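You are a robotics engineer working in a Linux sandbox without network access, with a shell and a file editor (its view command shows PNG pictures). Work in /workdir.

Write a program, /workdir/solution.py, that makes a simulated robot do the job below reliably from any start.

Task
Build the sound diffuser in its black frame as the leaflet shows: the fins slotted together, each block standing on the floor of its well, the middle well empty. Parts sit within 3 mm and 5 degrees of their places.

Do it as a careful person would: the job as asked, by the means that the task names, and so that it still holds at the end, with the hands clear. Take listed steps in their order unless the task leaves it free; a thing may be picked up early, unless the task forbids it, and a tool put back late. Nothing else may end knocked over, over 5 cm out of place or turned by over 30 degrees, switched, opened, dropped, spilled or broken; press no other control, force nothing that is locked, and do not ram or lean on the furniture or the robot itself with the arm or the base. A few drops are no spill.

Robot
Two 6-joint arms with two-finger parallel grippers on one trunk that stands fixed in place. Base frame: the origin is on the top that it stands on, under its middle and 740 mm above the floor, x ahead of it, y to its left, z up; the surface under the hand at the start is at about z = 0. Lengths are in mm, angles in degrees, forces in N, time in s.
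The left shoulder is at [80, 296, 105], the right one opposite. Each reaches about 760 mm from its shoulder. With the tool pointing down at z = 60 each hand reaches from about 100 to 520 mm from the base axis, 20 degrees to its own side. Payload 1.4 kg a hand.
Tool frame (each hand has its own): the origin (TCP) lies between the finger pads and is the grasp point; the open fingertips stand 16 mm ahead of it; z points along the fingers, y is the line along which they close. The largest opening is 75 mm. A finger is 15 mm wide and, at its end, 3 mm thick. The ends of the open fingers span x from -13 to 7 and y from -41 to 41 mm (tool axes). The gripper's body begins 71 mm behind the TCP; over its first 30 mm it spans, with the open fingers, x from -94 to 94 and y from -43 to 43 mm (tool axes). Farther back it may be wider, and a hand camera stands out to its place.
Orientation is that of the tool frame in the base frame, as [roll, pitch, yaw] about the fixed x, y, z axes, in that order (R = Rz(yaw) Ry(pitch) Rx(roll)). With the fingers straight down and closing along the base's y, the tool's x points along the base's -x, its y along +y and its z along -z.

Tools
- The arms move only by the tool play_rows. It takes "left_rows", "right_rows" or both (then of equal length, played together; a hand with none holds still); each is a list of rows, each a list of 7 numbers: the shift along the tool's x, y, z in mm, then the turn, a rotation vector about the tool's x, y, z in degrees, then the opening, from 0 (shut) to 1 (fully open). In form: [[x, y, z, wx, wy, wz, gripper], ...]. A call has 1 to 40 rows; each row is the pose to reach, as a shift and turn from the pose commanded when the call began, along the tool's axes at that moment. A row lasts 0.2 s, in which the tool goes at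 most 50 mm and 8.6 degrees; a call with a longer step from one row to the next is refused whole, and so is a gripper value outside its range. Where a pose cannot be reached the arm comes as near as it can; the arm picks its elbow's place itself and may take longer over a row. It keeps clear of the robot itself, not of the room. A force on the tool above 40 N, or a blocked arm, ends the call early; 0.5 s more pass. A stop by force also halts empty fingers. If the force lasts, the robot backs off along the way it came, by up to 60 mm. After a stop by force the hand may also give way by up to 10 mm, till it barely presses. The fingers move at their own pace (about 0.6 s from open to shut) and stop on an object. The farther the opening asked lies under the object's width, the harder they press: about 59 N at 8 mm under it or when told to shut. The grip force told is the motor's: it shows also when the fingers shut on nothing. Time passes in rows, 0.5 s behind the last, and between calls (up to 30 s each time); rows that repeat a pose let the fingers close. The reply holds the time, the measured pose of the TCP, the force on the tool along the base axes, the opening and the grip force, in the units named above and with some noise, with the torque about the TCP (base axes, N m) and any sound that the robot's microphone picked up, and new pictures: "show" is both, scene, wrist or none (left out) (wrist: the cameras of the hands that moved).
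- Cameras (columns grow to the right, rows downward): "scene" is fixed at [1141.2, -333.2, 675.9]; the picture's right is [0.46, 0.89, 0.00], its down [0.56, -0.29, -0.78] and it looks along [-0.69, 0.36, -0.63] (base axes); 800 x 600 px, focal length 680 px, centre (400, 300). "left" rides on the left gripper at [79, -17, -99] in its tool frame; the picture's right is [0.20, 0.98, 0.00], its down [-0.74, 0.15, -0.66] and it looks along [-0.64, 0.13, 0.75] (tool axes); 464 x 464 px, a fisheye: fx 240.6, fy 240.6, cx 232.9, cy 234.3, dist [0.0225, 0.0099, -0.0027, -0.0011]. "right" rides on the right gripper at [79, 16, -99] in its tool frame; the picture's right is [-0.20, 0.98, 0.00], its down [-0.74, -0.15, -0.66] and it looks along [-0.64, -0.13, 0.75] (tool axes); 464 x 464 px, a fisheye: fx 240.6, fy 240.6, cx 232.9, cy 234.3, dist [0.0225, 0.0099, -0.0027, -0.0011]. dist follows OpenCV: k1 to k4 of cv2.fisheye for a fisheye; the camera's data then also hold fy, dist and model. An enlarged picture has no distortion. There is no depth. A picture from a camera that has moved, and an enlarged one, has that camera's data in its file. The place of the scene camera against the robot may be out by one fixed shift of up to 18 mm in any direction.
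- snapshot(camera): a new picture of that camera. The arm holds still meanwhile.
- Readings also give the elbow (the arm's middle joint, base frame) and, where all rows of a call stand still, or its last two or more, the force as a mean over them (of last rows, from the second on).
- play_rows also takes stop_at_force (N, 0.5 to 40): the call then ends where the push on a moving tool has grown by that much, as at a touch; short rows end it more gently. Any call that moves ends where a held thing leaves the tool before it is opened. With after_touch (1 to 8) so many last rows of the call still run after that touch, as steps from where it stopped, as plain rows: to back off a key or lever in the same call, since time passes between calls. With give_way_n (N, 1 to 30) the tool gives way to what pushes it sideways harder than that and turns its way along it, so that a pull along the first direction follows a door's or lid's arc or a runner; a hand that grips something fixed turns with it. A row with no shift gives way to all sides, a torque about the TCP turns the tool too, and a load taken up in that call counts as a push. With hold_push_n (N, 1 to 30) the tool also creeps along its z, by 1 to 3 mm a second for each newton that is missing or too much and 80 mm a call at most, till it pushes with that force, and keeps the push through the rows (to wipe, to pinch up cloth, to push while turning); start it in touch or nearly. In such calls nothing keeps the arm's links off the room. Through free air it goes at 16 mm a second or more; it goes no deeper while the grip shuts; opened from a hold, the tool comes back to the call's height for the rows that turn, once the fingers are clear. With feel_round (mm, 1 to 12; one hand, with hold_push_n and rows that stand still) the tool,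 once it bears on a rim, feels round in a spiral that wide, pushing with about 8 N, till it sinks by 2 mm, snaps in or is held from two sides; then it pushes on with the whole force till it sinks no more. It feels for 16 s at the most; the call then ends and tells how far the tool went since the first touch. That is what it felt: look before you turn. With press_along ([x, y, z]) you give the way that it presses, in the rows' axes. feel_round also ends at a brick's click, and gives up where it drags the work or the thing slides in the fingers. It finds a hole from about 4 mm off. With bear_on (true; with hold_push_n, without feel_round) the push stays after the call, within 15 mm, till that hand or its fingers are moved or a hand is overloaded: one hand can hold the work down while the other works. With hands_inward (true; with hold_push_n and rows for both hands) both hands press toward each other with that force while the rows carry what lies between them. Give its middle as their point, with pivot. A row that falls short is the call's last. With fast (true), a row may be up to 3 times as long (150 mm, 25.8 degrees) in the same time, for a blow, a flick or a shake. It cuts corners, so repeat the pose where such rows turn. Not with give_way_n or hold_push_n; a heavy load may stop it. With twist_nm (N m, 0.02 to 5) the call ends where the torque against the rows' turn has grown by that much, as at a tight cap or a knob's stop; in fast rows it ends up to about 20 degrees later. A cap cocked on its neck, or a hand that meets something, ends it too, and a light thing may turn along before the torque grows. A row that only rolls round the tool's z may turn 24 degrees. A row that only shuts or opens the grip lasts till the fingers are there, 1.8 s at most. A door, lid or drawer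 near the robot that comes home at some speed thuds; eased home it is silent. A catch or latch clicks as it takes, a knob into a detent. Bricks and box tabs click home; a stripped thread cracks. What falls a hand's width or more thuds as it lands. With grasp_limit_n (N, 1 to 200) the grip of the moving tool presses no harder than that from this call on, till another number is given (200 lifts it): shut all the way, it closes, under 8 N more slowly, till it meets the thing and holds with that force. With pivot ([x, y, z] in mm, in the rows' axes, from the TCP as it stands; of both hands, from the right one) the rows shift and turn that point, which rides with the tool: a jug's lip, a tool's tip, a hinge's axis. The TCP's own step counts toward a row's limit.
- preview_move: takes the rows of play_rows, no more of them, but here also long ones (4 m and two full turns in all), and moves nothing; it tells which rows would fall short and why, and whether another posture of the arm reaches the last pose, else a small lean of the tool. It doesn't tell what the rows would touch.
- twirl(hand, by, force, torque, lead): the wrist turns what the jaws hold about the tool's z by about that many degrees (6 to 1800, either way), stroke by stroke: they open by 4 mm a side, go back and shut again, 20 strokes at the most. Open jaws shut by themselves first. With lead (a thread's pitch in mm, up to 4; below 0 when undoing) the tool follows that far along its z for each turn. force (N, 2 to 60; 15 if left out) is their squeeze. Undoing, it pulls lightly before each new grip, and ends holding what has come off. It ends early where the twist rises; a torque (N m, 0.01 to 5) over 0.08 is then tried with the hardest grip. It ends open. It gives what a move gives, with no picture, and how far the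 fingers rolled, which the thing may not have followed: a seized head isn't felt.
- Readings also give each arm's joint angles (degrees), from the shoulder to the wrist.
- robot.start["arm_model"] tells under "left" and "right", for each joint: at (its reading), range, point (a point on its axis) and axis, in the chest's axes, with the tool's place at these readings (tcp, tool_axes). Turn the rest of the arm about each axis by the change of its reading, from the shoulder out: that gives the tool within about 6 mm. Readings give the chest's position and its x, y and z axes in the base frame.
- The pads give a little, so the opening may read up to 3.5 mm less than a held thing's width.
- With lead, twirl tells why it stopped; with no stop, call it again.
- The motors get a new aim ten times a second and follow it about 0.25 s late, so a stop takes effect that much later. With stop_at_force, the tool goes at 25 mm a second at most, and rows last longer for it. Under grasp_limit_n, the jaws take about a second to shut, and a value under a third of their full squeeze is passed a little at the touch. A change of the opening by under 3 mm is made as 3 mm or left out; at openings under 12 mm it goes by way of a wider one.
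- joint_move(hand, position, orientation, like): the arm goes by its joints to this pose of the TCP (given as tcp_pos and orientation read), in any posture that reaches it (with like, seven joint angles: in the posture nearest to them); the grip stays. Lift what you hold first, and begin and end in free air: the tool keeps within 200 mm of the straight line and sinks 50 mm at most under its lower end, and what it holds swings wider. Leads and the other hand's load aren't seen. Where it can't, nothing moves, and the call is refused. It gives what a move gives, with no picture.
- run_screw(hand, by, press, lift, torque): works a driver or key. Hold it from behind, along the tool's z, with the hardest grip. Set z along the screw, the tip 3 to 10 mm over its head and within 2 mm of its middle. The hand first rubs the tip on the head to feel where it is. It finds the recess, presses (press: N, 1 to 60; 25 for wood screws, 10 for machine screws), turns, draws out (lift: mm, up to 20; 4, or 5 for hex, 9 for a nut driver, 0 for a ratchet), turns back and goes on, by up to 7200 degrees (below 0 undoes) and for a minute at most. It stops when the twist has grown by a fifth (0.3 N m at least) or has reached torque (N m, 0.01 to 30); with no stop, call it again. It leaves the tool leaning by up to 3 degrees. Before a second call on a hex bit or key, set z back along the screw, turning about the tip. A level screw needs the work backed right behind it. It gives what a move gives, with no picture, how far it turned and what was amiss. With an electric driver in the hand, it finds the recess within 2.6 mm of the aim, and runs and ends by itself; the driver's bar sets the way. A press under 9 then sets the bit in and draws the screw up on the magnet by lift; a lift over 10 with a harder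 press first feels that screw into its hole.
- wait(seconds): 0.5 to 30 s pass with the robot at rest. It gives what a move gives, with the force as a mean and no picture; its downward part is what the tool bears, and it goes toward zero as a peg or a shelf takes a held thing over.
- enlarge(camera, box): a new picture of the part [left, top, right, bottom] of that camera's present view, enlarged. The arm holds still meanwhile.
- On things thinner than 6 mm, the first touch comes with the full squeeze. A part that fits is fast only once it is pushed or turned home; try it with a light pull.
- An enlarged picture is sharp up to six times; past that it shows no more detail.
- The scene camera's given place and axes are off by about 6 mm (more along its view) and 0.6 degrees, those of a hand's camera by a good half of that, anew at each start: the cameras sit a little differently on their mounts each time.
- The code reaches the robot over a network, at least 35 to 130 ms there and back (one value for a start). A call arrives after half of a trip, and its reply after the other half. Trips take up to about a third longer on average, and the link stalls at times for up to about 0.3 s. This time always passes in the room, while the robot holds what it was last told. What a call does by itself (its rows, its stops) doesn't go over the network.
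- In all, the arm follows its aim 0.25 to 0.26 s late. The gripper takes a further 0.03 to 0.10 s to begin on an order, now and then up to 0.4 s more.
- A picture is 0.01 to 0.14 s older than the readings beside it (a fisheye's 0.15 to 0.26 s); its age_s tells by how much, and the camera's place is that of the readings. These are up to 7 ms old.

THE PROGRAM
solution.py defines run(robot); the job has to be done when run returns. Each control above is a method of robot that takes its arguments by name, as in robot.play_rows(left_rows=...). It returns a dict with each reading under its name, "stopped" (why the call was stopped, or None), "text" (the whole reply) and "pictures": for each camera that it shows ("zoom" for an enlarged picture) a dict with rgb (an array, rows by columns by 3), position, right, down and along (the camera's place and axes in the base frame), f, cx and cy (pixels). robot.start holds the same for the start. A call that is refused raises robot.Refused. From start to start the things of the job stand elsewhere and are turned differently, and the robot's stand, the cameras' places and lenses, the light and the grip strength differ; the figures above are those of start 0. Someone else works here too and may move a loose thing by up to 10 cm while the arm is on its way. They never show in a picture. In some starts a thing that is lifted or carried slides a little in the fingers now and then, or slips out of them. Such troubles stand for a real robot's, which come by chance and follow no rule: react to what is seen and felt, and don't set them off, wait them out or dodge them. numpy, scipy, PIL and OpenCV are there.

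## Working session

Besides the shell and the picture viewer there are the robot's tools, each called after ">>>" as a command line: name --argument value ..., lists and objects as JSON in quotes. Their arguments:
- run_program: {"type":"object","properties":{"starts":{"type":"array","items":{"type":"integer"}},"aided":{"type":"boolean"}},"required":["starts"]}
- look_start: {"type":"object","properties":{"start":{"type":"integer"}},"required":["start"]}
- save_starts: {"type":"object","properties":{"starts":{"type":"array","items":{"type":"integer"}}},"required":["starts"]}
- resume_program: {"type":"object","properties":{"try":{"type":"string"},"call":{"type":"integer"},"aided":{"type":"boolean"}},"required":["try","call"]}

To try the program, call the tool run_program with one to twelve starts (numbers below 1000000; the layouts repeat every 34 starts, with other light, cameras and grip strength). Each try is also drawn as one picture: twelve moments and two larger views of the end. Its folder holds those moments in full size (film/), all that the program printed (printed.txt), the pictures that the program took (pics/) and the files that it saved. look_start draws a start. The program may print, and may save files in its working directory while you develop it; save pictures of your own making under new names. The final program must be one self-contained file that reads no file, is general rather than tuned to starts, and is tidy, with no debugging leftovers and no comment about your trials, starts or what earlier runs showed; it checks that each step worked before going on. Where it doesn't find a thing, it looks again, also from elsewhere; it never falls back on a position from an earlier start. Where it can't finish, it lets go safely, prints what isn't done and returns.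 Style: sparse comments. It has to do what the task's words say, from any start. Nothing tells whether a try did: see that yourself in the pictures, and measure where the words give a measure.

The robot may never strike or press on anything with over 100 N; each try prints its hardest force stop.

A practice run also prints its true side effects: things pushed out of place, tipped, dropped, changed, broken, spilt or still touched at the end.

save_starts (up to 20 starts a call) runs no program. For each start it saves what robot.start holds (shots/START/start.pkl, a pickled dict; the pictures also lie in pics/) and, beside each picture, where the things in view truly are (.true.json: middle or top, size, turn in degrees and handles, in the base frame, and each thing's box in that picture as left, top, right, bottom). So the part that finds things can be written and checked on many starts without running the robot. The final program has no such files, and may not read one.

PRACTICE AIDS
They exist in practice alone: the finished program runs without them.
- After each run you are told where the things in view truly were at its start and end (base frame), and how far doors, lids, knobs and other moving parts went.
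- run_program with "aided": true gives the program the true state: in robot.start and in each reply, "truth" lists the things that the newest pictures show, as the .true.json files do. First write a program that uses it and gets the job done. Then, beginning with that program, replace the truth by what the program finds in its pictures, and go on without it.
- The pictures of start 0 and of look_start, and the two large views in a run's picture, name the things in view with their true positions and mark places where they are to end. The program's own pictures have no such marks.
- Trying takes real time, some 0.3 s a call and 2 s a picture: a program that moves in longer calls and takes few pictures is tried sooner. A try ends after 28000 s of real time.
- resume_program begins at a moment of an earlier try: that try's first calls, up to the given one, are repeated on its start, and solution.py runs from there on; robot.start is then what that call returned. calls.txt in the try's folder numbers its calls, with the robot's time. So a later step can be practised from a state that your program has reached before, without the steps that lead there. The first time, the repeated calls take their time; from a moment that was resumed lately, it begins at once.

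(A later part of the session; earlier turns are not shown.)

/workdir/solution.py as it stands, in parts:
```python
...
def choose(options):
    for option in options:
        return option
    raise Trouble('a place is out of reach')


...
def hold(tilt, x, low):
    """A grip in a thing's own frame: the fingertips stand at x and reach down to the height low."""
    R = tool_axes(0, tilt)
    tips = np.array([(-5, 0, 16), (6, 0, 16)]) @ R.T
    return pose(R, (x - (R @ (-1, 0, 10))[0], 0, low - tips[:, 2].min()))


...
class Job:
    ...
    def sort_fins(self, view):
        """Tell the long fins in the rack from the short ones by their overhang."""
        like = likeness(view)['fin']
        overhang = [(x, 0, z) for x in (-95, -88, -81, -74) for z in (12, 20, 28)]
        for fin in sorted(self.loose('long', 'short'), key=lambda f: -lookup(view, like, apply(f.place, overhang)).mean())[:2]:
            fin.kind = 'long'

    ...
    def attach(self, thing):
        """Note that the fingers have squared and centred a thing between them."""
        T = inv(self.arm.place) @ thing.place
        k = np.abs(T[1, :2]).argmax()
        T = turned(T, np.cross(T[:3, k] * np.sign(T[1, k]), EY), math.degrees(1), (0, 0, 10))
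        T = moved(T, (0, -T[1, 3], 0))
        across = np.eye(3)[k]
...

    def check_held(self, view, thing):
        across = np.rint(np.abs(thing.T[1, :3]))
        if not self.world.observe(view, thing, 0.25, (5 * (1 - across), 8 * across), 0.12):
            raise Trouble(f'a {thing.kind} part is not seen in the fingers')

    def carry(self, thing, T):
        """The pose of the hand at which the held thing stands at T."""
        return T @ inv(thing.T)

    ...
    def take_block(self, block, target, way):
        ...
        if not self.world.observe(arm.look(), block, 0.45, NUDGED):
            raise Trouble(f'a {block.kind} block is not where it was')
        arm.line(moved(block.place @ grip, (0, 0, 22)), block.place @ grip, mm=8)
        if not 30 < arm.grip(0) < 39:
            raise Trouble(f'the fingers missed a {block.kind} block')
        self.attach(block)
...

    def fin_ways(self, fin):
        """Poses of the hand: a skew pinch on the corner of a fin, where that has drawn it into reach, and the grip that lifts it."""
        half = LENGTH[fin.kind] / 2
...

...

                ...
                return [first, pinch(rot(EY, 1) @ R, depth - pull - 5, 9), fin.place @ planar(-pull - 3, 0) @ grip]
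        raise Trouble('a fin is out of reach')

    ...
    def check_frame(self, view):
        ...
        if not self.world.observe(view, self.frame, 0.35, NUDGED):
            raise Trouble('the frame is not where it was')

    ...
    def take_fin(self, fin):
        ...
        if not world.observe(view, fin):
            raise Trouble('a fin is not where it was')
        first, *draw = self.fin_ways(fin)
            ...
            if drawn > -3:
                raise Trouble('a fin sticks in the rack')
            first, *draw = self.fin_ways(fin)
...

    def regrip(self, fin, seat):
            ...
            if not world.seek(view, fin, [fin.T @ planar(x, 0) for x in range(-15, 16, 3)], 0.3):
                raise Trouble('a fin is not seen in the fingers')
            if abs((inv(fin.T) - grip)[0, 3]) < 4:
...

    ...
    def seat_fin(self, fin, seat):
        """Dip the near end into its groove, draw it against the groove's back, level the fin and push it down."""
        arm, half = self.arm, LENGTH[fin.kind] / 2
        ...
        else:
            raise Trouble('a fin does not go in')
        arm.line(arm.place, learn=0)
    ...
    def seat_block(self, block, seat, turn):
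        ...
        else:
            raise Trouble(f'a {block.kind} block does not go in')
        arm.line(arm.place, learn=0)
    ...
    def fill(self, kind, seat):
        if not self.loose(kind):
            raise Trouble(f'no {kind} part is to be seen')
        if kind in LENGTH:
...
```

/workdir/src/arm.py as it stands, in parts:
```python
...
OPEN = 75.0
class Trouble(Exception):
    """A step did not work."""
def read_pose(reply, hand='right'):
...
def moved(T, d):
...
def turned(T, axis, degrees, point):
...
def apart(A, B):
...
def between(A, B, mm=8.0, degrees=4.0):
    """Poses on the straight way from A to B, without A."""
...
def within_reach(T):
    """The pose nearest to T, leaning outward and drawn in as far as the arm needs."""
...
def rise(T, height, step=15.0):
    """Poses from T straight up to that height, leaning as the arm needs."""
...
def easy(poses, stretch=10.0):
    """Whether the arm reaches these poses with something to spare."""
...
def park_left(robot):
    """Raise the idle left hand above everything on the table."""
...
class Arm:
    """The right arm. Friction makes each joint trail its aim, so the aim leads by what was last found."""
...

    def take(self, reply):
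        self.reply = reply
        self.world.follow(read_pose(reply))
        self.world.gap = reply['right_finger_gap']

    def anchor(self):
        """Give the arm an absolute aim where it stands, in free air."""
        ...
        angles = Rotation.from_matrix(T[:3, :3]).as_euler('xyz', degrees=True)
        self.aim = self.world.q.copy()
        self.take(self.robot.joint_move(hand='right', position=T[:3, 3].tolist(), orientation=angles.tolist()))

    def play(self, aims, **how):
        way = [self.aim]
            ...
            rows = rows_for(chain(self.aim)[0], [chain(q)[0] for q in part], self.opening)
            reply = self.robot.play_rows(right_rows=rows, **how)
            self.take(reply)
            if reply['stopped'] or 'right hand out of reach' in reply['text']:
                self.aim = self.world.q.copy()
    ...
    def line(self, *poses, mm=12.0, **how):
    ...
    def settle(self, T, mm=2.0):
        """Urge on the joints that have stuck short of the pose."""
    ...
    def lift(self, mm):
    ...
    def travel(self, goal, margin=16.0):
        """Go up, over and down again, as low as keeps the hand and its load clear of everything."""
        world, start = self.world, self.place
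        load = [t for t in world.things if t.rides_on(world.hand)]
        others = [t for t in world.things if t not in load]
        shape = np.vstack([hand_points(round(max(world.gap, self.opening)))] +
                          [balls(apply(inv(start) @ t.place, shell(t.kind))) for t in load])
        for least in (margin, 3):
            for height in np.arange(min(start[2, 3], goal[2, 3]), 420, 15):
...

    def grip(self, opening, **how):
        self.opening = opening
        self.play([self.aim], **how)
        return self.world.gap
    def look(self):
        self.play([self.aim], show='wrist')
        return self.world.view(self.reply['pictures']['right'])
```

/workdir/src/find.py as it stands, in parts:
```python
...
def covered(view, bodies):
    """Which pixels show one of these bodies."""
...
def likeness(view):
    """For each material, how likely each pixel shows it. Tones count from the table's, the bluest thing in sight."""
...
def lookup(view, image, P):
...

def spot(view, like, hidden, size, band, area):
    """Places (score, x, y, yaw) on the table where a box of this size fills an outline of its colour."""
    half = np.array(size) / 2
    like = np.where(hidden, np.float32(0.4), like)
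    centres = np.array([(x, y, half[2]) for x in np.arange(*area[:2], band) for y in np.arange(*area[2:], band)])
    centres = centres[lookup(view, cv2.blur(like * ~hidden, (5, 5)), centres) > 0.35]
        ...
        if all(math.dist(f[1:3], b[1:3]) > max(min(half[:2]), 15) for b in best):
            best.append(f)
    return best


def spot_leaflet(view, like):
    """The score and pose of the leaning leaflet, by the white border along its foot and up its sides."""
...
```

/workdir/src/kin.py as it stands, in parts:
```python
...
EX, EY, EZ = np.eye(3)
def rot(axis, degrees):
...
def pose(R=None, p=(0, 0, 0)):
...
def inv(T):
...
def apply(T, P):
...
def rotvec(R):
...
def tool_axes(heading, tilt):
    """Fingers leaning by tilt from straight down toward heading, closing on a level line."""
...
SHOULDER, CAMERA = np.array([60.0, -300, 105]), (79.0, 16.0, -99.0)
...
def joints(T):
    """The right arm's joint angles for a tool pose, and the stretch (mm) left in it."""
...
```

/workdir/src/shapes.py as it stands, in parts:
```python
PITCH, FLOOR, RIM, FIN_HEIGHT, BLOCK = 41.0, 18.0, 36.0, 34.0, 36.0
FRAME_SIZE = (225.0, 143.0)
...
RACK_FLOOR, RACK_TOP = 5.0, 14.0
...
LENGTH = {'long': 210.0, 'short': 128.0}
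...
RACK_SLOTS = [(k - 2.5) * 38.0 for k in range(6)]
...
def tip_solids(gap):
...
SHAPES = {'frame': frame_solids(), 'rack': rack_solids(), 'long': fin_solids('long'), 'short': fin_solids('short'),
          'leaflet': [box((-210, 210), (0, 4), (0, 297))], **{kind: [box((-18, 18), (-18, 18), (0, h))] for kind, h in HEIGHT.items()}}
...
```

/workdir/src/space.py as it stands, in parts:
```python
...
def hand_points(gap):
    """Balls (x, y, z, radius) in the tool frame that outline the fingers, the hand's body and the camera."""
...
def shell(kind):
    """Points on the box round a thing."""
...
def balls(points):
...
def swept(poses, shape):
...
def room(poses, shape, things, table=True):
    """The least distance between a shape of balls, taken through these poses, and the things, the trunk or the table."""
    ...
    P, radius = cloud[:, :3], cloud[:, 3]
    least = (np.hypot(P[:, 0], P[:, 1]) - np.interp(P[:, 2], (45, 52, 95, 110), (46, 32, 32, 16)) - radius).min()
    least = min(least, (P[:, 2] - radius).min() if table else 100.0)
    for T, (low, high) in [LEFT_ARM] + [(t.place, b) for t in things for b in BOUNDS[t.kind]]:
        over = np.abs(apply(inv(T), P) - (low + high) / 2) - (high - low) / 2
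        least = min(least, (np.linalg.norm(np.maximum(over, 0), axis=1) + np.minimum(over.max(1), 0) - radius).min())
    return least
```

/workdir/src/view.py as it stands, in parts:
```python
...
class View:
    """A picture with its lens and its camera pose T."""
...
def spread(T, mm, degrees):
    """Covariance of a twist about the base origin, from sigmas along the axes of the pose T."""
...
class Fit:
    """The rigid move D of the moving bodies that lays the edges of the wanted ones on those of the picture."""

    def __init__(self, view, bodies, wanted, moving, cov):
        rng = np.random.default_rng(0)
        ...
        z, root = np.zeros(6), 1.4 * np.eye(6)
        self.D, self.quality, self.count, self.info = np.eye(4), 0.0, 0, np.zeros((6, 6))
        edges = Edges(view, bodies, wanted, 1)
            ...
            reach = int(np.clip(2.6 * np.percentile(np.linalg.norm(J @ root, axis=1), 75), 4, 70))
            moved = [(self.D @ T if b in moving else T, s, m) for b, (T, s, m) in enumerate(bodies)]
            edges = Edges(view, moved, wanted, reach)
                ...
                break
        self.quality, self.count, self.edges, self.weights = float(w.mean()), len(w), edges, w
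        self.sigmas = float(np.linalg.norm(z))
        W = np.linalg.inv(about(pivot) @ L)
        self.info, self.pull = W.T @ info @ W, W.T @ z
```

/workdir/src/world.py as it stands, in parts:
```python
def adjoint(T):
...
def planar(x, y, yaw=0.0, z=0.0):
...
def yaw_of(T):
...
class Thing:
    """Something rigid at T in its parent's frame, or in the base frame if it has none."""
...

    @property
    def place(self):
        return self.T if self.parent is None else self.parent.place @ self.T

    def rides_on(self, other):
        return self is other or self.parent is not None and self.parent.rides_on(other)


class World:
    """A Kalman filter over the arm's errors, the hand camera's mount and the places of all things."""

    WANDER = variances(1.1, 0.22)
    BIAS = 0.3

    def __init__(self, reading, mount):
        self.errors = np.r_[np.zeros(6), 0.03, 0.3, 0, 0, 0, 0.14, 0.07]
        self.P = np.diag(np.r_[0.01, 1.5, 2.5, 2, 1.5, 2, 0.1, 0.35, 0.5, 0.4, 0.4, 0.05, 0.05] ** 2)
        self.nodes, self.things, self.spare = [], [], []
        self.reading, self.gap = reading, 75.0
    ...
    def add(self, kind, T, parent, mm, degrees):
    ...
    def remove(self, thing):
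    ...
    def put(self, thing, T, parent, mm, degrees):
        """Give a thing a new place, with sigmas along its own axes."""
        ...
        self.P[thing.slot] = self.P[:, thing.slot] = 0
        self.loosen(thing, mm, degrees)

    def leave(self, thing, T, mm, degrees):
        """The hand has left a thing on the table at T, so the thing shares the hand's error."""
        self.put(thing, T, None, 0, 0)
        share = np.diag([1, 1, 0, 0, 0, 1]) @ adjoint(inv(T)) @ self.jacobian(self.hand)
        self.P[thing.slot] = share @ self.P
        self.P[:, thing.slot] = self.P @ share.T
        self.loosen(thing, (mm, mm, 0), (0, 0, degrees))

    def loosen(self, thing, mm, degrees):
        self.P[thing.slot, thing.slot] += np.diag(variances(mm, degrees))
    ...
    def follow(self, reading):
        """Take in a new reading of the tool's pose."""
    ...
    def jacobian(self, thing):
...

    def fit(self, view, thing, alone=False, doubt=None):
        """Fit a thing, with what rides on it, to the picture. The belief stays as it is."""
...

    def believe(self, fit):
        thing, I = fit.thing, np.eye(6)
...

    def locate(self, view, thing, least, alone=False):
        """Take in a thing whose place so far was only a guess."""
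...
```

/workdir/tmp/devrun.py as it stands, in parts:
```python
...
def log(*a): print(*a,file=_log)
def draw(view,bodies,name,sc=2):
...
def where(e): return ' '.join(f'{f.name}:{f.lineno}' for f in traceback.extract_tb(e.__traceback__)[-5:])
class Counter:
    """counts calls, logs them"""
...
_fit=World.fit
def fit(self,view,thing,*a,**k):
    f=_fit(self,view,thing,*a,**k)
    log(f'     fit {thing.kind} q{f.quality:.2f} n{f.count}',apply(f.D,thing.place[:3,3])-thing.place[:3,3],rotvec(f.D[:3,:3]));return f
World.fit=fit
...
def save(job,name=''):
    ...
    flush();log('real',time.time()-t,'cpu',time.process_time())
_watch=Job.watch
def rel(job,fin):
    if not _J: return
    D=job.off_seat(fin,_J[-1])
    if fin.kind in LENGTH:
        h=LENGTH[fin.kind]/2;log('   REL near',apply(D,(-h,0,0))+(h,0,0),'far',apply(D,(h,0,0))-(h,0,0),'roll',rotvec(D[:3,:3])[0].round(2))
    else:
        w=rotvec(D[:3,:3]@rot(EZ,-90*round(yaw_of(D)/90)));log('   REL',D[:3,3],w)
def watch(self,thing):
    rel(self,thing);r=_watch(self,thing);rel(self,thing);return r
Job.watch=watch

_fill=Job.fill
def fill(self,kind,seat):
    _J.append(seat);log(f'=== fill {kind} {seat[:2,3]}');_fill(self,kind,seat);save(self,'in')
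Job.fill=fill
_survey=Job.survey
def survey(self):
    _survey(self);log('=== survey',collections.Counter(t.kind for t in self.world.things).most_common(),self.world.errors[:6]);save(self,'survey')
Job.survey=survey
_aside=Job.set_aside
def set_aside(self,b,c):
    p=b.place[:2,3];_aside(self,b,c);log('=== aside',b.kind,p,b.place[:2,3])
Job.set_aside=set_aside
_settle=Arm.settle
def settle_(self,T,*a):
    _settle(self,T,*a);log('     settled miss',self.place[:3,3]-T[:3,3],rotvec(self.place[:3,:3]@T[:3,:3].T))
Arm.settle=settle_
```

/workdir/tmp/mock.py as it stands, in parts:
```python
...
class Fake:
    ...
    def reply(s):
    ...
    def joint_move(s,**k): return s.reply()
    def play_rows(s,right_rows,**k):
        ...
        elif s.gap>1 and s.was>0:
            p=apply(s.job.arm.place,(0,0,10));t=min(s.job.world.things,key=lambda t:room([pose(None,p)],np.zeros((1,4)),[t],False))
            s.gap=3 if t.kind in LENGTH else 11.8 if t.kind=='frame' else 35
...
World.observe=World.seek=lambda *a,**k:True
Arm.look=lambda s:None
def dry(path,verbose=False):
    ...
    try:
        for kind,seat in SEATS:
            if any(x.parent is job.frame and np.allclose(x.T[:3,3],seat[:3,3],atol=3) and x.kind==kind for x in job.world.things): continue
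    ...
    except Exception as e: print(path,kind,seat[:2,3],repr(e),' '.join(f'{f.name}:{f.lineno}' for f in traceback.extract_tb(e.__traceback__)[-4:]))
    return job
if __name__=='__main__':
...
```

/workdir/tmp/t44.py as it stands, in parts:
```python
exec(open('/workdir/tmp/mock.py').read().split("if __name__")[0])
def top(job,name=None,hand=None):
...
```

```bash
cd /workdir && cp -r src tmp/src_ctx6a && python - <<'EOF'
def sub(path,a,b):
    s=open(path).read();assert s.count(a)==1,(path,a,s.count(a));open(path,'w').write(s.replace(a,b))
s=open('src/world.py').read()
a=s.index("    def fit(self, view, thing, alone")
s=s[:a]+'''    def fit(self, view, thing, doubt=None):
        """Fit a thing, with what rides on it, to the picture. The belief stays as it is."""
        view.T = self.camera.place
        if thing is self.hand:
            bodies, moving = [(thing.place, tip_solids(self.gap), 'black')], [0]
        else:
            bodies = self.bodies()
            moving = [i for i, t in enumerate(self.things) if t.rides_on(thing)]
        H = self.jacobian(thing) - self.jacobian(self.camera)
        noise = self.noise(view, *bodies[moving[0]][:2])
        S = H @ self.P @ H.T + noise
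        if doubt is not None:
            S = S + spread(thing.place, *doubt)
        fit = Fit(view, bodies, moving, S)
        fit.thing, fit.noise, fit.doubt = thing, noise, doubt
        return fit

'''+s[s.index("    def believe("):s.index("    def locate(")]+'''    def best_fit(self, view, thing, doubt=None, gain=0.03):
        """With a doubt, the thing may have moved by so much, if that fits better by the gain."""
        fits = [self.fit(view, thing)] + ([self.fit(view, thing, doubt)] if doubt else [])
        return max(fits, key=lambda f: f.quality - gain * bool(f.doubt))

    def accept(self, view, fit, least):
        if fit.quality > least:
            self.believe(fit)
        view.T = self.camera.place
        return fit.quality > least

    def observe(self, view, thing, least=0.25, doubt=None, gain=0.03):
        return self.accept(view, self.best_fit(view, thing, doubt, gain), least)

    def seek(self, view, thing, guesses, least, doubt=None):
        """Take in a thing that stands near one of these places in its parent's frame."""
        old, fits = thing.T, []
        for thing.T in guesses:
            fits.append((self.fit(view, thing, doubt), thing.T))
        fit, T = max(fits, key=lambda f: f[0].quality)
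        thing.T = T if fit.quality > least else old
        # A guess comes from the picture, so it must tell nothing about the arm.
        fit.doubt = doubt and tuple(5 * np.array(d) for d in doubt)
        return self.accept(view, fit, least)
'''
open('src/world.py','w').write(s)
sub('src/view.py','''    """The rigid move D of the moving bodies that lays the edges of the wanted ones on those of the picture."""

    def __init__(self, view, bodies, wanted, moving, cov):''','''    """The rigid move D of the wanted bodies that lays their edges on those of the picture."""

    def __init__(self, view, bodies, wanted, cov):''')
sub('src/view.py',"self.D @ T if b in moving else T","self.D @ T if b in wanted else T")
sub('src/view.py',"self.D, self.quality, self.count, self.info = np.eye(4), 0.0, 0, np.zeros((6, 6))","self.D, self.quality, self.count = np.eye(4), 0.0, 0")
sub('src/view.py',"""        self.quality, self.count, self.edges, self.weights = float(w.mean()), len(w), edges, w
        self.sigmas = float(np.linalg.norm(z))
""","""        self.quality, self.count = float(w.mean()) * (len(w) >= 12), len(w)
""")
sub('src/find.py','''def spot(view, like, hidden, size, band, area):
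    """Places (score, x, y, yaw) on the table where a box of this size fills an outline of its colour."""''','''def spot(view, like, hidden, size, band, area, level=0.0):
    """Scores and poses at that level where a box of this size fills an outline of its colour."""''')
sub('src/find.py',"(x, y, half[2]) for x","(x, y, level + half[2]) for x")
sub('src/find.py',"""            best.append(f)
    return best
""","""            best.append(f)
    return [(score, planar(x, y, yaw, level)) for score, x, y, yaw in best]
""")
s=open('src/arm.py').read()
s=s.replace('''    def take(self, reply):
        self.reply = reply
        self.world.follow(read_pose(reply))
        self.world.gap = reply['right_finger_gap']
''','''    @property
    def load(self):
        return next((t for t in self.world.things if t.parent is self.world.hand), None)

    def outline(self):
        """Balls round the hand and its load, in the tool frame."""
        load = [balls(apply(self.load.T, shell(self.load.kind)))] if self.load else []
        return np.vstack([hand_points(round(max(self.world.gap, self.opening)))] + load)

    def call(self, control, **arguments):
        try:
            self.reply = getattr(self.robot, control)(**arguments)
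        except self.robot.Refused as refusal:
            raise Trouble(str(refusal))
        self.world.follow(read_pose(self.reply))
        self.world.gap = self.reply['right_finger_gap']
        return self.reply
''')
s=s.replace('''        self.aim = self.world.q.copy()
        self.take(self.robot.joint_move(hand='right', position=T[:3, 3].tolist(), orientation=angles.tolist()))
''','''        aim = self.world.q.copy()
        self.call('joint_move', hand='right', position=T[:3, 3].tolist(), orientation=angles.tolist())
        self.aim = aim
''')
s=s.replace('''            reply = self.robot.play_rows(right_rows=rows, **how)
            self.take(reply)
''','''            reply = self.call('play_rows', right_rows=rows, **how)
''')
s=s.replace('''        world, start = self.world, self.place
        load = [t for t in world.things if t.rides_on(world.hand)]
        others = [t for t in world.things if t not in load]
        shape = np.vstack([hand_points(round(max(world.gap, self.opening)))] +
                          [balls(apply(inv(start) @ t.place, shell(t.kind))) for t in load])
''','''        world, start, shape = self.world, self.place, self.outline()
        others = [t for t in world.things if t is not self.load]
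''')
s=s.replace('''    def grip(self, opening, **how):
        self.opening = opening
        self.play([self.aim], **how)''','''    def grip(self, opening):
        self.opening = opening
        self.play([self.aim])''')
open('src/arm.py','w').write(s)
EOF
cat > src/job.py <<'EOF'
PATTERN = [['padauk', 'maple', 'walnut', 'bamboo', 'padauk'],
           ['bamboo', 'walnut', None, 'padauk', 'maple'],
           ['walnut', 'maple', 'bamboo', 'maple', 'walnut']]
SEATS = ([('long', planar(0, y * PITCH, 0, FLOOR)) for y in (0.5, -0.5)] +
         [('short', planar(x * PITCH, 0, 90, FLOOR)) for x in (1.5, 0.5, -0.5, -1.5)] +
         [(kind, planar((c - 2) * PITCH, (1 - r) * PITCH, 0, FLOOR))
          for kind in HEIGHT for c in range(4, -1, -1) for r in range(3) if PATTERN[r][c] == kind])
LOOKOUTS = [pose(tool_axes(heading, tilt) @ rot(EX, swing), p) for p, heading, tilt, swing in (
    ((330, -190, 270), -65, -20, -28), ((305, -38, 325), -57, -21, -28), ((520, -90, 250), -60, -15, -42))]
TABLE = (50, 820, -410, 300)
# Seen from the rack: where the frame is out of the hand's way, and where a fin is stood for a new grip.
ASIDE, STAND = planar(-280, -200, -12), planar(-275, -325, -8)
GRIP_DEPTH = {'maple': 13.0, 'bamboo': 15.0, 'padauk': 15.0, 'walnut': 22.0}
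NUDGED = (8, 8, 0), (0, 0, 8)
QUARTERS = [planar(0, 0, 90 * k) for k in range(4)]
NOTHING = np.zeros((0, 4))


def choose(options):
    for option in options:
        return option
    raise Trouble('a place is out of reach')


def upright(T, z=0.0):
    return planar(*T[:2, 3], yaw_of(T), z)


def raised(T, z):
    return moved(T, (0, 0, z))


def radius_of(T):
    return math.dist(T[:2, 3], SHOULDER[:2])


def lying(kind):
    """The pose of a block that lies along x, its middle over the origin."""
    return pose(rot(EY, 90), (-HEIGHT[kind] / 2, 0, BLOCK / 2))


def level_sigmas(T, mm, degrees):
    """Sigmas, along its own axes, of a thing that may shift and turn on a level surface."""
    up = np.rint(np.abs(T[2, :3]))
    return mm * (1 - up), degrees * up


def hold(tilt, x, low):
    """A grip in a thing's own frame: the fingertips stand at x and reach down to the height low."""
    R = tool_axes(0, tilt)
    tips = np.array([(-5, 0, 16), (6, 0, 16)]) @ R.T
    return pose(R, (x - (R @ (-1, 0, 10))[0], 0, low - tips[:, 2].min()))


def middle_hold(tilt):
    """A grip on a fin that keeps the fingers inside its middle well."""
    return hold(tilt, (tilt - 19) / 7, FIN_HEIGHT - 14)


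def block_hold(kind, tilt):
    return hold(tilt, 0, HEIGHT[kind] - GRIP_DEPTH[kind])


class Job:
    def __init__(self, robot):
        start = robot.start
        reading, pic = read_pose(start), start['pictures']['right']
        self.world = World(reading, inv(reading) @ View(pic).T)
        self.world.observe(self.world.view(pic), self.world.hand)
        self.arm = Arm(robot, self.world)
        self.frame = self.rack = self.home = None

    def loose(self, *kinds):
        return [t for t in self.world.things if t.kind in kinds and t.parent in (None, self.rack)]

    def seated(self, *kinds):
        return [t for t in self.world.things if t.kind in kinds and t.parent and t.parent is self.frame]

    def others(self, *things):
        return [t for t in self.world.things if not any(t.rides_on(thing) for thing in things)]

    def missing(self, kind):
        return sum(k == kind for k, _ in SEATS) - sum(t.kind == kind for t in self.world.things)

    def empty_seats(self):
        return [(kind, seat) for kind, seat in SEATS if all(apart(t.T, seat)[0] > 15 for t in self.seated(kind))]

    # Looking

    def try_out(self, view, kind, guesses, mm, degrees, least):
        """Add a thing to the world at the guess that the picture bears out best, if it does."""
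        thing = self.world.add(kind, guesses[0], None, 0, 0)
        quality = []
        for thing.T in guesses:
            quality.append(self.world.fit(view, thing, level_sigmas(thing.T, mm, degrees)).quality)
        T = guesses[np.argmax(quality)]
        if self.world.seek(view, thing, [T], least, level_sigmas(T, mm, degrees)):
            return thing
        self.world.remove(thing)

    def find_frame(self, view, like, hidden):
        if self.frame and self.sees_frame(view):
            return True
        facing = yaw_of(self.frame.T) if self.frame else 0
        guesses = [T @ planar(0, 0, 180 * round((facing - yaw_of(T)) / 180))
                   for _, T in spot(view, like['black'], hidden, (*FRAME_SIZE, RIM), 9, (250, 750, -400, 200))[:4]]
        if guesses and self.frame:
            return self.world.seek(view, self.frame, guesses, 0.44, ((20, 20, 0), (0, 0, 5)))
        if guesses:
            self.frame = self.try_out(view, 'frame', guesses, 20, 5, 0.4)
        return bool(guesses and self.frame)

    def find_rack(self, view, like, hidden):
        for _, T in spot(view, like['fin'], hidden, (110, 215, 30), 9, (600, 900, -300, 200))[:1]:
            self.rack = self.world.add('rack', T @ planar(0, 0, -180 * round(yaw_of(T) / 180)), None, 0, 0)
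            for y in RACK_SLOTS:
                self.world.add('short', planar(0, y, 0, RACK_FLOOR), self.rack, (1, 0.3, 0), 0)
            self.world.seek(view, self.rack, [self.rack.T], 0.2, ((10, 10, 0), (0, 0, 5)))

    def sort_fins(self, view):
        """Tell the long fins in the rack from the short ones by their overhang."""
        like = likeness(view)['fin']
        overhang = [(x, 0, z) for x in (-95, -88, -81, -74) for z in (12, 20, 28)]
        for fin in sorted(self.loose(*LENGTH), key=lambda f: -lookup(view, like, apply(f.place, overhang)).mean())[:2]:
            fin.kind = 'long'
        self.world.observe(view, self.rack)

    def find_blocks(self, view, like, hidden, kind):
        height = HEIGHT[kind]
        spots = spot(view, like[kind], hidden, (BLOCK, BLOCK, height), 3.5, TABLE)
        if self.home is not None:
            spots += [(score, T @ lying(kind)) for score, T in spot(view, like[kind], hidden, (height, BLOCK, BLOCK), 3.5, TABLE)]
        spots.sort(key=lambda s: -s[0])
        middle = (0, 0, height / 2)
        for score, T in spots:
            if score > 0.52 and self.missing(kind) and room([T], np.array([(*middle, 0)]), self.world.things, False) > 12:
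                rivals = [S for s, S in spots if s > 0.7 * score and math.dist(apply(S, middle), apply(T, middle)) < height]
                self.try_out(view, kind, rivals[:3], 5, 8, 0.47)

    def survey(self):
        """Look over the table from several places and find everything anew."""
        arm, world = self.arm, self.world
        arm.lift(max(200 - arm.place[2, 3], 20))
        arm.anchor()
        stale, frame_seen = self.loose(*HEIGHT), False
        for goal in LOOKOUTS:
            if room([goal], arm.outline(), self.others(world.hand)) < 15:
                continue
            arm.travel(goal)
            while stale:
                world.remove(stale.pop())
            view = arm.look()
            if not arm.load:
                world.observe(view, world.hand)
            like, hidden = likeness(view), covered(view, world.bodies([arm.load] if arm.load else []))
            frame_seen |= self.find_frame(view, like, hidden)
            for thing in self.loose('rack', *HEIGHT):
                world.observe(view, thing, 0.3)
            if not self.rack:
                self.find_rack(view, like, hidden)
            if not self.loose('leaflet'):
                score, T = spot_leaflet(view, like['paper'])
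                if score > 0.55:
                    world.add('leaflet', T, None, 0, 0)
            for kind in filter(self.missing, HEIGHT):
                self.find_blocks(view, like, hidden, kind)
        if not (frame_seen and self.rack):
            raise Trouble('the frame or the rack is not to be seen')
        if self.home is None:
            self.sort_fins(view)
            self.home = self.frame.place

    def sees_frame(self, view):
        self.world.loosen(self.frame, (0.4, 0.4, 0), (0, 0, 0.2))
        fit = self.world.best_fit(view, self.frame, NUDGED)
        jumped = fit.doubt and apart(fit.D @ self.frame.place, self.frame.place)[0] > 12
        return not jumped and self.world.accept(view, fit, 0.44)

    def check_frame(self, view):
        if not self.sees_frame(view):
            raise Trouble('the frame is not where it was')

    def check_held(self, view, thing):
        across = np.rint(np.abs(thing.T[1, :3]))
        if not self.world.observe(view, thing, 0.25, (5 * (1 - across), 8 * across), 0.12):
            raise Trouble(f'a {thing.kind} part is not seen in the fingers')

    def watch(self, thing):
        view = self.arm.look()
        self.check_frame(view)
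        self.check_held(view, thing)

    def height_over(self, thing, seat):
        """How far the higher end of a part stands above its seat."""
        half = LENGTH.get(thing.kind, 0) / 2
        return apply(inv(self.frame.place @ seat) @ thing.place, [(-half, 0, 0), (half, 0, 0)])[:, 2].max()

    # Holding

    def shut_on(self, width):
        if not -2.5 < self.arm.grip(0) - width < 4:
            raise Trouble('the fingers missed')

    def attach(self, thing):
        """Note that the fingers have squared and centred a thing between them."""
        T = inv(self.arm.place) @ thing.place
        k = np.abs(T[1, :3]).argmax()
        T = turned(T, np.cross(T[:3, k] * np.sign(T[1, k]), EY), math.degrees(1), (0, 0, 10))
        T = moved(T, (0, -T[1, 3], 0))
        self.world.put(thing, T, self.world.hand, 1.5 - 1.1 * np.eye(3)[k], 0.7)

    def carry(self, thing, T):
        """The pose of the hand at which the held thing stands at T."""
        return T @ inv(thing.T)

    def set_down(self, thing, T, opening):
        arm = self.arm
        goal = self.carry(thing, T)
        arm.line(raised(goal, 15), raised(goal, -2), mm=5, learn=0)
        if arm.place[2, 3] > goal[2, 3] + 14:
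            arm.lift(30)
            raise Trouble('something is in the way')
        left = moved(T, (thing.place - T)[:3, 3] * (1, 1, 0))
        arm.grip(opening)
        self.world.leave(thing, left, *level_sigmas(T, 1.5, 1.5))

    # Blocks

    def block_grips(self, block, poses, gap, wanted):
        """For each tilt, the cost and the turn of the best grip with which a block goes through these poses."""
        flips = np.eye(4), pose(rot(EX, 180), (0, 0, HEIGHT[block.kind]))
        others, best = self.others(block), {}
        for tilt, flip, quarter in itertools.product(range(0, 135, 5), flips, QUARTERS):
            way = [T @ flip @ quarter @ block_hold(block.kind, tilt) for T in poses]
            T, top = way[-1], (poses[-1] @ flip)[2, 2]
            if top > -0.5 and abs(T[2, 1]) < 0.5 and T[2, 2] < -0.3 and easy(way):
                clear = room(rise(T, T[2, 3] + 110, 22), hand_points(gap), others)
                q, stretch = joints(T)
                cost = abs(q[5]) / 8 + abs(q[4] - 90) / 3 + 5 * max(wanted - clear, 0) + max(30 - stretch, 0) / 2
                if clear > 0 and cost < best.get(tilt, (math.inf,))[0]:
                    best[tilt] = cost, flip @ quarter
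        return best

    def pick_grips(self, block):
        return self.block_grips(block, [raised(block.place, 30), block.place], 56, 8)

    def take_block(self, block, picks, places):
        """Lift a block with the best grip that also serves where it goes. Gives the turn that it will have there."""
        arm = self.arm
        tilt = min(picks.keys() & places.keys(), key=lambda t: picks[t][0] + places[t][0] + abs(t - 10) / 2)
        grip = picks[tilt][1] @ block_hold(block.kind, tilt)
        arm.opening = 58
        arm.travel(within_reach(raised(block.place @ grip, 40)))
        if not self.world.observe(arm.look(), block, 0.5, level_sigmas(block.place, 8, 8)):
            raise Trouble(f'a {block.kind} block is not where it was')
        arm.line(raised(block.place @ grip, 22), block.place @ grip, mm=8)
        self.shut_on(BLOCK)
        self.attach(block)
        arm.lift(25)
        return places[tilt][1] @ inv(picks[tilt][1])

    def free_spots(self, block, cloud, laid):
        """Places for a block on the table, outside that cloud, the roomiest first."""
        others, body = self.others(block), balls(shell(block.kind))
        spots = [planar(x, y, math.degrees(math.atan2(y - SHOULDER[1], x - SHOULDER[0]))) @ laid
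                 for x in range(150, 700, 15) for y in np.arange((self.rack.place @ STAND)[1, 3], 150, 15)]

        def merit(T):
            free = min(room([T], body, others, False), room([np.eye(4)], cloud, [Thing(block.kind, T)], False) + 20)
            return min(free, 45) - abs(radius_of(T) - 300) / 40

        return sorted((T for T in spots if 200 < radius_of(T) < 570), key=merit, reverse=True)[:60:4]

    def put_block(self, block, T):
        self.arm.travel(self.carry(block, raised(T, 25)))
        self.check_held(self.arm.look(), block)
        self.set_down(block, T, 52)
        self.arm.lift(35)

    def set_aside(self, block, cloud=NOTHING):
        """Stand a block at a free place. One that lies and can't be stood up at once is laid where it can."""
        picks = self.pick_grips(block)
        for laid in (np.eye(4), QUARTERS[1] @ lying(block.kind)) if picks else ():
            for T in self.free_spots(block, cloud, laid):
                places = self.block_grips(block, [raised(T, 25), T], 52, 6)
                if picks.keys() & places.keys():
                    self.put_block(block, T @ self.take_block(block, picks, places))
                    return True
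        return False

    def way_in(self, seat):
        """Poses of a block, seen from its seat: leaning, it dips into the well, slides against the fins there and is righted."""
        def beside(d):
            return max([HEIGHT[t.kind] for t in self.seated(*HEIGHT) if math.dist(t.T[:3, 3], seat[:3, 3] + PITCH * d) < 15] + [44])

        inner = np.r_[np.abs(seat[:2, 3]) < (1.5 * PITCH, 0.5 * PITCH), False]
        side = np.where(inner, [1 if beside(e) < beside(-e) else -1 for e in (EX, EY, EZ)], -np.sign(seat[:3, 3])) * (1, 1, 0)
        hover = max(map(beside, (EX, -EX, EY, -EY))) + 12
        steps = ((0, -4, hover, 0), (0, -4, 42, 7), (-3.5, -4, 38, 7), (-3.5, -4, 27, 7), (5.5, 5, 27, 7), (4, 4, 22, 1.5),
                 (1, 1, 12, 0), (0, 0, -8, 0))
        return [moved(turned(np.eye(4), np.cross(EZ, side * inner), lean, side * BLOCK / 2), side * np.where(inner, a, b) + z * EZ)
                for a, b, z, lean in steps]

    def seat_block(self, block, seat, turn):
        arm, way = self.arm, self.way_in(seat)

        def at(step, shift=(0, 0, 0)):
            return self.carry(block, self.frame.place @ seat @ moved(step, shift) @ turn)

        arm.travel(at(way[0]), 10)
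        for shift, yaw in (((0, 0, 0), 0), ((1.5, 1.5, -2), 1.5), ((-1.5, -1.5, -2), -1.5)):
            self.watch(block)
            arm.line(at(way[0], (0, 0, -6)), at(way[1]), mm=6, learn=0)
            self.watch(block)
            arm.line(*(at(planar(0, 0, yaw) @ step, shift) for step in way[2:]), mm=2.5, learn=0)
            self.watch(block)
            if self.height_over(block, seat) < 6:
                return self.release(block, seat, 46)
            arm.line(raised(arm.place, 15), at(way[0]), mm=8)
        raise Trouble(f'a {block.kind} block does not go in')

    def release(self, part, seat, opening):
        self.arm.line(self.arm.place, learn=0)
        self.arm.grip(opening)
        self.world.put(part, seat, self.frame, 0.3, 0.3)
        self.arm.lift(40)

    def fill_well(self, kind, seat):
        blocks = sorted(self.loose(kind), key=lambda b: radius_of(b.place))
        way = [self.frame.place @ seat @ step for step in self.way_in(seat)[:-1] + [np.eye(4)]]
        places = self.block_grips(blocks[0], way, 44, 3)
        for block in blocks:
            picks = self.pick_grips(block)
            if picks.keys() & places.keys():
                return self.seat_block(block, seat, self.take_block(block, picks, places))
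        if self.frame_astray():
            return self.move_frame(self.rack.place @ ASIDE)
        around = sorted(self.loose(*HEIGHT), key=lambda b: apart(b.place, blocks[0].place)[0])
        if not any(map(self.set_aside, around[:4])):
            raise Trouble(f'a {kind} block is out of reach')

    # The frame

    def frame_astray(self):
        mm, degrees = apart(self.frame.place, self.rack.place @ ASIDE)
        return mm > 22 or degrees > 7

    def handles(self):
        """Grips on the frame's wall or on a part in it, with what they hold and its width."""
        for tilt in range(10, 56, 5):
            yield planar(0, 6 - FRAME_SIZE[1] / 2) @ hold(tilt, 0, FLOOR + 5), self.frame, 12
            for fin in self.seated('long'):
                yield fin.T @ middle_hold(tilt), fin, 4
            for block, quarter in itertools.product(self.seated(*HEIGHT), QUARTERS):
                yield block.T @ quarter @ block_hold(block.kind, tilt), block, BLOCK

    def clear(self, cloud):
        """Move the blocks that stand in this cloud of balls."""
        cloud = cloud[cloud[:, 2] - cloud[:, 3] < HEIGHT['walnut'] + 15]
        for block in self.loose(*HEIGHT):
            if room([np.eye(4)], cloud, [block], False) < 8 and not self.set_aside(block, cloud):
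                raise Trouble(f'a {block.kind} block is in the way')

    def move_frame(self, goal):
        arm, frame = self.arm, self.frame
        way = [frame.place] + between(frame.place, goal, 25, 6)
        grip, width = choose((grip, width) for grip, part, width in self.handles()
                             if easy([raised(T @ grip, z) for T in (frame.place, goal) for z in (0, 40)])
                             and room([frame.place @ grip], hand_points(width + 14), [t for t in self.seated(*SHAPES) if t is not part]) > 3)
        self.clear(np.vstack([self.fin_space(), swept(way, balls(shell('frame'))), swept([T @ grip for T in way], hand_points(width))]))
        arm.opening = width + 18
        arm.travel(raised(frame.place @ grip, 40))
        self.check_frame(arm.look())
        arm.line(raised(frame.place @ grip, 20), frame.place @ grip, mm=8)
        self.shut_on(width)
        held, shift = inv(arm.place) @ frame.place, (goal - frame.place)[:3, 3]
        arm.line(moved(goal, 9 * shift / np.linalg.norm(shift) - EZ) @ inv(held), mm=8, learn=0)
        self.world.leave(frame, upright(arm.place @ held), (4, 4, 0), (0, 0, 4))
        arm.grip(width + 14)
        arm.lift(60)
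        self.check_frame(arm.look())

    # Fins

    def fin_ways(self, fin):
        """Poses of the hand: a skew pinch on the corner of a fin, where that has drawn it into reach, and the grip that lifts it."""
        half = LENGTH[fin.kind] / 2
        grip = hold(53, 17 - half, 14)
        pull = choose(d for d in range(0, 120, 3) if easy([fin.place @ planar(-d, 0) @ grip], 4))
        if pull == 0:
            return [fin.place @ grip]

        def pinch(R, depth, down):
            return fin.place @ pose(R, (depth - half, 0, FIN_HEIGHT - down) - 16 * R[:, 2])

        for depth, skew, tilt in itertools.product((10, 8, 6), range(0, 19, 2), range(61, 54, -1)):
            # With this roll the fingertip's edge lies flat on the fin, which then does not jam in its groove.
            R = rot(EX, skew / math.tan(math.radians(tilt)) + min(skew, 2)) @ tool_axes(skew, tilt)
            first = pinch(R, depth, 7.5)
            if apply(first, CAMERA)[2] > 21.5 and easy([first], 3):
                return [first, pinch(rot(EY, 1) @ R, depth - pull - 5, 9), fin.place @ planar(-pull - 3, 0) @ grip]
        raise Trouble('a fin is out of reach')

    def stand_space(self, kind, stand):
        poses = [stand @ hold(54, x - LENGTH[kind] / 2, 13) for x in (5, 35, 65)]
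        return np.vstack([swept(poses, hand_points(24)), swept([stand], balls(shell(kind)) + (0, 0, 0, 20))])

    def fin_space(self):
        """Balls that fill the room which the hand needs till all fins are out of the rack."""
        clouds = [NOTHING]
        for fin in self.loose(*LENGTH):
            if fin.parent:
                poses = [moved(T, (-back, 0, 0)) for T in self.fin_ways(fin) for back in (0, 22)]
                clouds += [swept(poses, hand_points(24)), self.stand_space(fin.kind, self.rack.place @ STAND)]
        return np.vstack(clouds)

    def draw_fin(self, fin):
        """Take a fin from the rack by its end."""
        arm, world = self.arm, self.world
        arm.opening = 24
        arm.travel(moved(self.fin_ways(fin)[0], (-22, 0, 22)))
        view = arm.look()
        world.observe(view, self.rack)
        if not world.observe(view, fin):
            raise Trouble('a fin is not where it was')
        first, *draw = self.fin_ways(fin)
        arm.line(moved(first, (-12, 0, 4)), first, mm=5, learn=0)
        arm.settle(first)
        while draw:
            self.shut_on(4)
            start = arm.place
            arm.line(draw[0], mm=5, learn=0)
            drawn = (arm.place - start)[:3, 3] @ fin.place[:3, 0]
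            world.put(fin, fin.T @ planar(drawn, 0), self.rack, (2, 0.5, 2), (1, 2, 0.5))
            self.shut_on(4)
            arm.grip(14)
            if drawn > -3:
                raise Trouble('a fin sticks in the rack')
            first, *draw = self.fin_ways(fin)
            arm.line(first, mm=4, learn=0)
        self.shut_on(4)
        self.attach(fin)
        arm.line(moved(arm.place, (-20, 0, 50)), learn=0)

    def stand_fin(self, fin, stand):
        self.arm.travel(self.carry(fin, raised(stand, 30)))
        self.set_down(fin, stand, 13)

    def grip_middle(self, fin, seat):
        """Take a fin that stands on the table by its middle."""
        arm, world = self.arm, self.world
        grip = choose(g for g in map(middle_hold, range(10, 54, 2))
                      if easy([raised(T @ g, z) for T in (fin.place, self.frame.place @ seat) for z in (0, 55)], 7))
        if arm.opening != 13:
            arm.opening = 30
            arm.travel(within_reach(raised(fin.place @ grip, 35)))
            if not world.observe(arm.look(), fin, 0.35, NUDGED):
                raise Trouble('a fin is not where it was')
        for _ in range(3):
            arm.line(moved(fin.place @ grip, (-15, 0, -4 if arm.opening == 13 else 16)), fin.place @ grip, mm=6)
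            self.shut_on(4)
            self.attach(fin)
            view = arm.look()
            self.check_frame(view)
            if not world.seek(view, fin, [fin.T @ planar(x, 0) for x in range(-15, 16, 3)], 0.3, ((1, 0, 0), 0)):
                raise Trouble('a fin is not seen in the fingers')
            if abs((inv(fin.T) - grip)[0, 3]) < 4:
                return arm.lift(30)
            arm.grip(13)
            world.leave(fin, upright(fin.place), (1, 1, 0), (0, 0, 1))
        raise Trouble('the fingers miss the middle of a fin')

    def seat_fin(self, fin, seat):
        """Dip the near end into its groove, draw it against the groove's back, level the fin and push it down."""
        arm = self.arm
        lean, clear, dip, back = (3, 24, 12, 2) if fin.kind == 'long' else (6, 41, 19, 1.2)

        def at(x, z, pitch):
            return self.carry(fin, self.frame.place @ seat @ pose(rot(EY, -pitch), (x, 0, z)))

        arm.travel(within_reach(at(back, clear + 14, lean)), 10)
        for x in (0, -2.5, 2.5, -5):
            self.watch(fin)
            arm.line(at(x + back, clear + 4, lean), at(x + back, dip, lean), mm=4, learn=0)
            self.watch(fin)
            arm.line(at(x - 5, dip, lean), at(x - 4, 9, 0), at(x, -9, 0), mm=2.5, learn=0)
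            self.watch(fin)
            if self.height_over(fin, seat) < 4:
                return self.release(fin, seat, 16)
            arm.line(raised(arm.place, 20), within_reach(at(back, clear + 14, lean)), mm=8)
        raise Trouble('a fin does not go in')

    def fill_grooves(self, kind, seat):
        if self.frame_astray():
            self.move_frame(self.rack.place @ ASIDE)
        self.clear(self.fin_space())
        fin = min(self.loose(kind), key=lambda f: (f.parent is not None, f.place[1, 3]))
        if fin.parent:
            self.draw_fin(fin)
            self.stand_fin(fin, self.rack.place @ STAND)
        self.grip_middle(fin, seat)
        self.seat_fin(fin, seat)

    # The whole job

    def put_down(self, thing):
        """Leave the held thing at a free place on the table."""
        arm, others = self.arm, self.others(thing)
        if thing.kind in LENGTH:
            drag = [Thing('frame', T) for T in between(self.frame.place, self.rack.place @ ASIDE, 25, 6)]
            stands = [self.rack.place @ moved(STAND, (x, y, 0)) for x in (0, -40, 40) for y in range(0, 320, 20)]
            self.stand_fin(thing, max((T for T in stands if easy([self.carry(thing, T)])), key=lambda T: min(
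                room([np.eye(4)], self.stand_space(thing.kind, T), others + drag, False), 5)))
            arm.grip(24)
            return arm.lift(45)
        turns = [flip @ quarter for flip in (np.eye(4), pose(rot(EX, 180), (0, 0, HEIGHT[thing.kind]))) for quarter in QUARTERS]
        places = (T @ turn for laid in (np.eye(4), lying(thing.kind)) for T in self.free_spots(thing, NOTHING, laid) for turn in turns)
        self.put_block(thing, choose(T for T in places if easy([self.carry(thing, raised(T, z)) for z in (0, 25)])
                                     and room([self.carry(thing, T)], hand_points(52), others) > 3))

    def recover(self):
        arm = self.arm
        if arm.load and arm.grip(0) < 1.5:
            self.world.remove(arm.load)
        if not arm.load:
            arm.grip(min(max(self.world.gap + 12, 24), OPEN))
        self.survey()
        if arm.load:
            self.put_down(arm.load)

    def work(self):
        while self.empty_seats():
            kind, seat = self.empty_seats()[0]
            if not self.loose(kind):
                raise Trouble(f'no {kind} part is to be seen')
            (self.fill_grooves if kind in LENGTH else self.fill_well)(kind, seat)
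        mm, degrees = apart(self.frame.place, self.home)
        if mm > 30 or degrees > 15:
            self.move_frame(self.home)
        self.arm.travel(LOOKOUTS[0])
EOF
python - <<'EOF'
s=open('/workdir/src/world.py').read()
a='''        self.loosen(thing, (mm, mm, 0), (0, 0, degrees))

    def loosen'''
assert a in s
s=s.replace(a,'''        self.loosen(thing, mm, degrees)

    def loosen''')
a="share = np.diag([1, 1, 0, 0, 0, 1]) @ adjoint(inv(T)) @ self.jacobian(self.hand)"
assert a in s
s=s.replace(a,"share = np.diag(np.concatenate((mm, degrees)) > 0) @ adjoint(inv(T)) @ self.jacobian(self.hand)")
open('/workdir/src/world.py','w').write(s)
s=open('/workdir/src/space.py').read()
s=s.replace("least = (np.hypot(P[:, 0], P[:, 1]) - np.interp(P[:, 2], (45, 52, 95, 110), (46, 32, 32, 16)) - radius).min()","least = (np.hypot(P[:, 0], P[:, 1]) - np.interp(P[:, 2], (45, 52, 95, 110), (46, 32, 32, 16)) - radius).min(initial=100)")
s=s.replace("    least = min(least, (P[:, 2] - radius).min() if table else 100.0)\n","    if table:\n        least = (P[:, 2] - radius).min(initial=least)\n")
s=s.replace("least = min(least, (np.linalg.norm(np.maximum(over, 0), axis=1) + np.minimum(over.max(1), 0) - radius).min())","least = (np.linalg.norm(np.maximum(over, 0), axis=1) + np.minimum(over.max(1), 0) - radius).min(initial=least)")
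open('/workdir/src/space.py','w').write(s)
s=open('/workdir/tmp/devrun.py').read()
s=s[:s.index("_watch=Job.watch")]+'''_watch=Job.watch
def rel(job,fin):
    if not job.empty_seats(): return
    D=inv(job.frame.place@job.empty_seats()[0][1])@fin.place
    if fin.kind in LENGTH:
        h=LENGTH[fin.kind]/2;log('   REL near',apply(D,(-h,0,0))+(h,0,0),'far',apply(D,(h,0,0))-(h,0,0),'roll',rotvec(D[:3,:3])[0].round(2))
    else:
        log('   REL',D[:3,3],min((rotvec((D@q)[:3,:3]) for q in QUARTERS),key=np.linalg.norm))
def watch(self,thing):
    r=_watch(self,thing);rel(self,thing);return r
Job.watch=watch
def traced(name,keep=False):
    f=getattr(Job,name)
    def g(self,*a,**k):
        log(f'=== {name}',*[x if isinstance(x,str) else (x.kind,x.place[:3,3]) if isinstance(x,Thing) else x[:3,3] for x in a if isinstance(x,(str,Thing)) or getattr(x,'shape',0)==(4,4)])
        r=f(self,*a,**k)
        if keep: save(self,keep)
        return r
    setattr(Job,name,g)
for _n in ('fill_well','fill_grooves','set_aside','move_frame','put_down','put_block','stand_fin','grip_middle'): traced(_n)
traced('release','in')
_survey=Job.survey
def survey(self):
    _survey(self);log('=== survey missing',[k for k in [*LENGTH,*HEIGHT] for _ in range(self.missing(k))],'not upright',[(t.kind,t.place[:3,3]) for t in self.world.things if t.place[2,2]<.8],'frame',self.frame.place[:2,3]);save(self,'survey')
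Job.survey=survey
_settle=Arm.settle
def settle_(self,T,*a):
    _settle(self,T,*a);log('     settled miss',self.place[:3,3]-T[:3,3],rotvec(self.place[:3,:3]@T[:3,:3].T))
Arm.settle=settle_
'''
s=s.replace("f=_fit(self,view,thing,*a,**k)\n    log(f'     fit {thing.kind} q","f=_fit(self,view,thing,*a,**k)\n    log(f'     fit {thing.kind}{\"?\" if f.doubt else \"\"} q")
open('/workdir/tmp/devrun.py','w').write(s)
EOF
cat > tmp/exp9.py <<'EOF'
def proceed(job,step):
    seen=collections.Counter()
    for attempt in range(12):
        try:
            step();step=job.recover;job.work();job.arm.look();log('=== DONE');print('DONE');return
        except Trouble as trouble:
            step=job.recover
            log('!!! TROUBLE',trouble,where(trouble));print('trouble at',job.arm.robot.n,str(trouble)[:70]);save(job,'trouble')
            job.arm.robot.snapshot(camera='scene')
            seen[len(job.empty_seats()),str(trouble)[:12]]+=1
            if max(seen.values())>1: return
def main(robot):
    job=Job(Counter(robot));park_left(job.arm.robot);proceed(job,job.survey)
EOF
python - <<'EOF'
s=open('/workdir/tmp/mock.py').read()
a=s.index("        for kind,seat in SEATS:");b=s.index("    return job")
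s=s[:a]+'''        job.work();print(path,'ok',r.n,round(r.t),'cpu',round(time.process_time()-t),np.round(apart(job.frame.place,job.home)))
    except Exception as e: print(path,len(job.empty_seats()),repr(e),' '.join(f'{f.name}:{f.lineno}' for f in traceback.extract_tb(e.__traceback__)[-4:]))
'''+s[b:]
s=s.replace("Arm.look=lambda s:None","Arm.look=lambda s:None;Job.sees_frame=lambda *a:True")
s=s.replace("t=min(s.job.world.things,key=lambda t:room([pose(None,p)],np.zeros((1,4)),[t],False))","t=min(s.job.world.things,key=lambda t:room([pose(None,p)],np.zeros((1,4)),[t],False))")
open('/workdir/tmp/mock.py','w').write(s)
EOF
python tmp/mock.py runs/027_start7/state009.pkl runs/029_start1/state009.pkl & python tmp/mock.py runs/027_start10/state009.pkl runs/029_start4/state009.pkl; wait
```

```text
027_start7/state009.pkl ok 293 662 cpu 16 [7. 0.]
029_start1/state009.pkl ok 285 643 cpu 12 [7. 0.]
027_start10/state009.pkl ok 292 679 cpu 22 [9. 0.]
029_start4/state009.pkl ok 280 624 cpu 12 [7. 0.]
```

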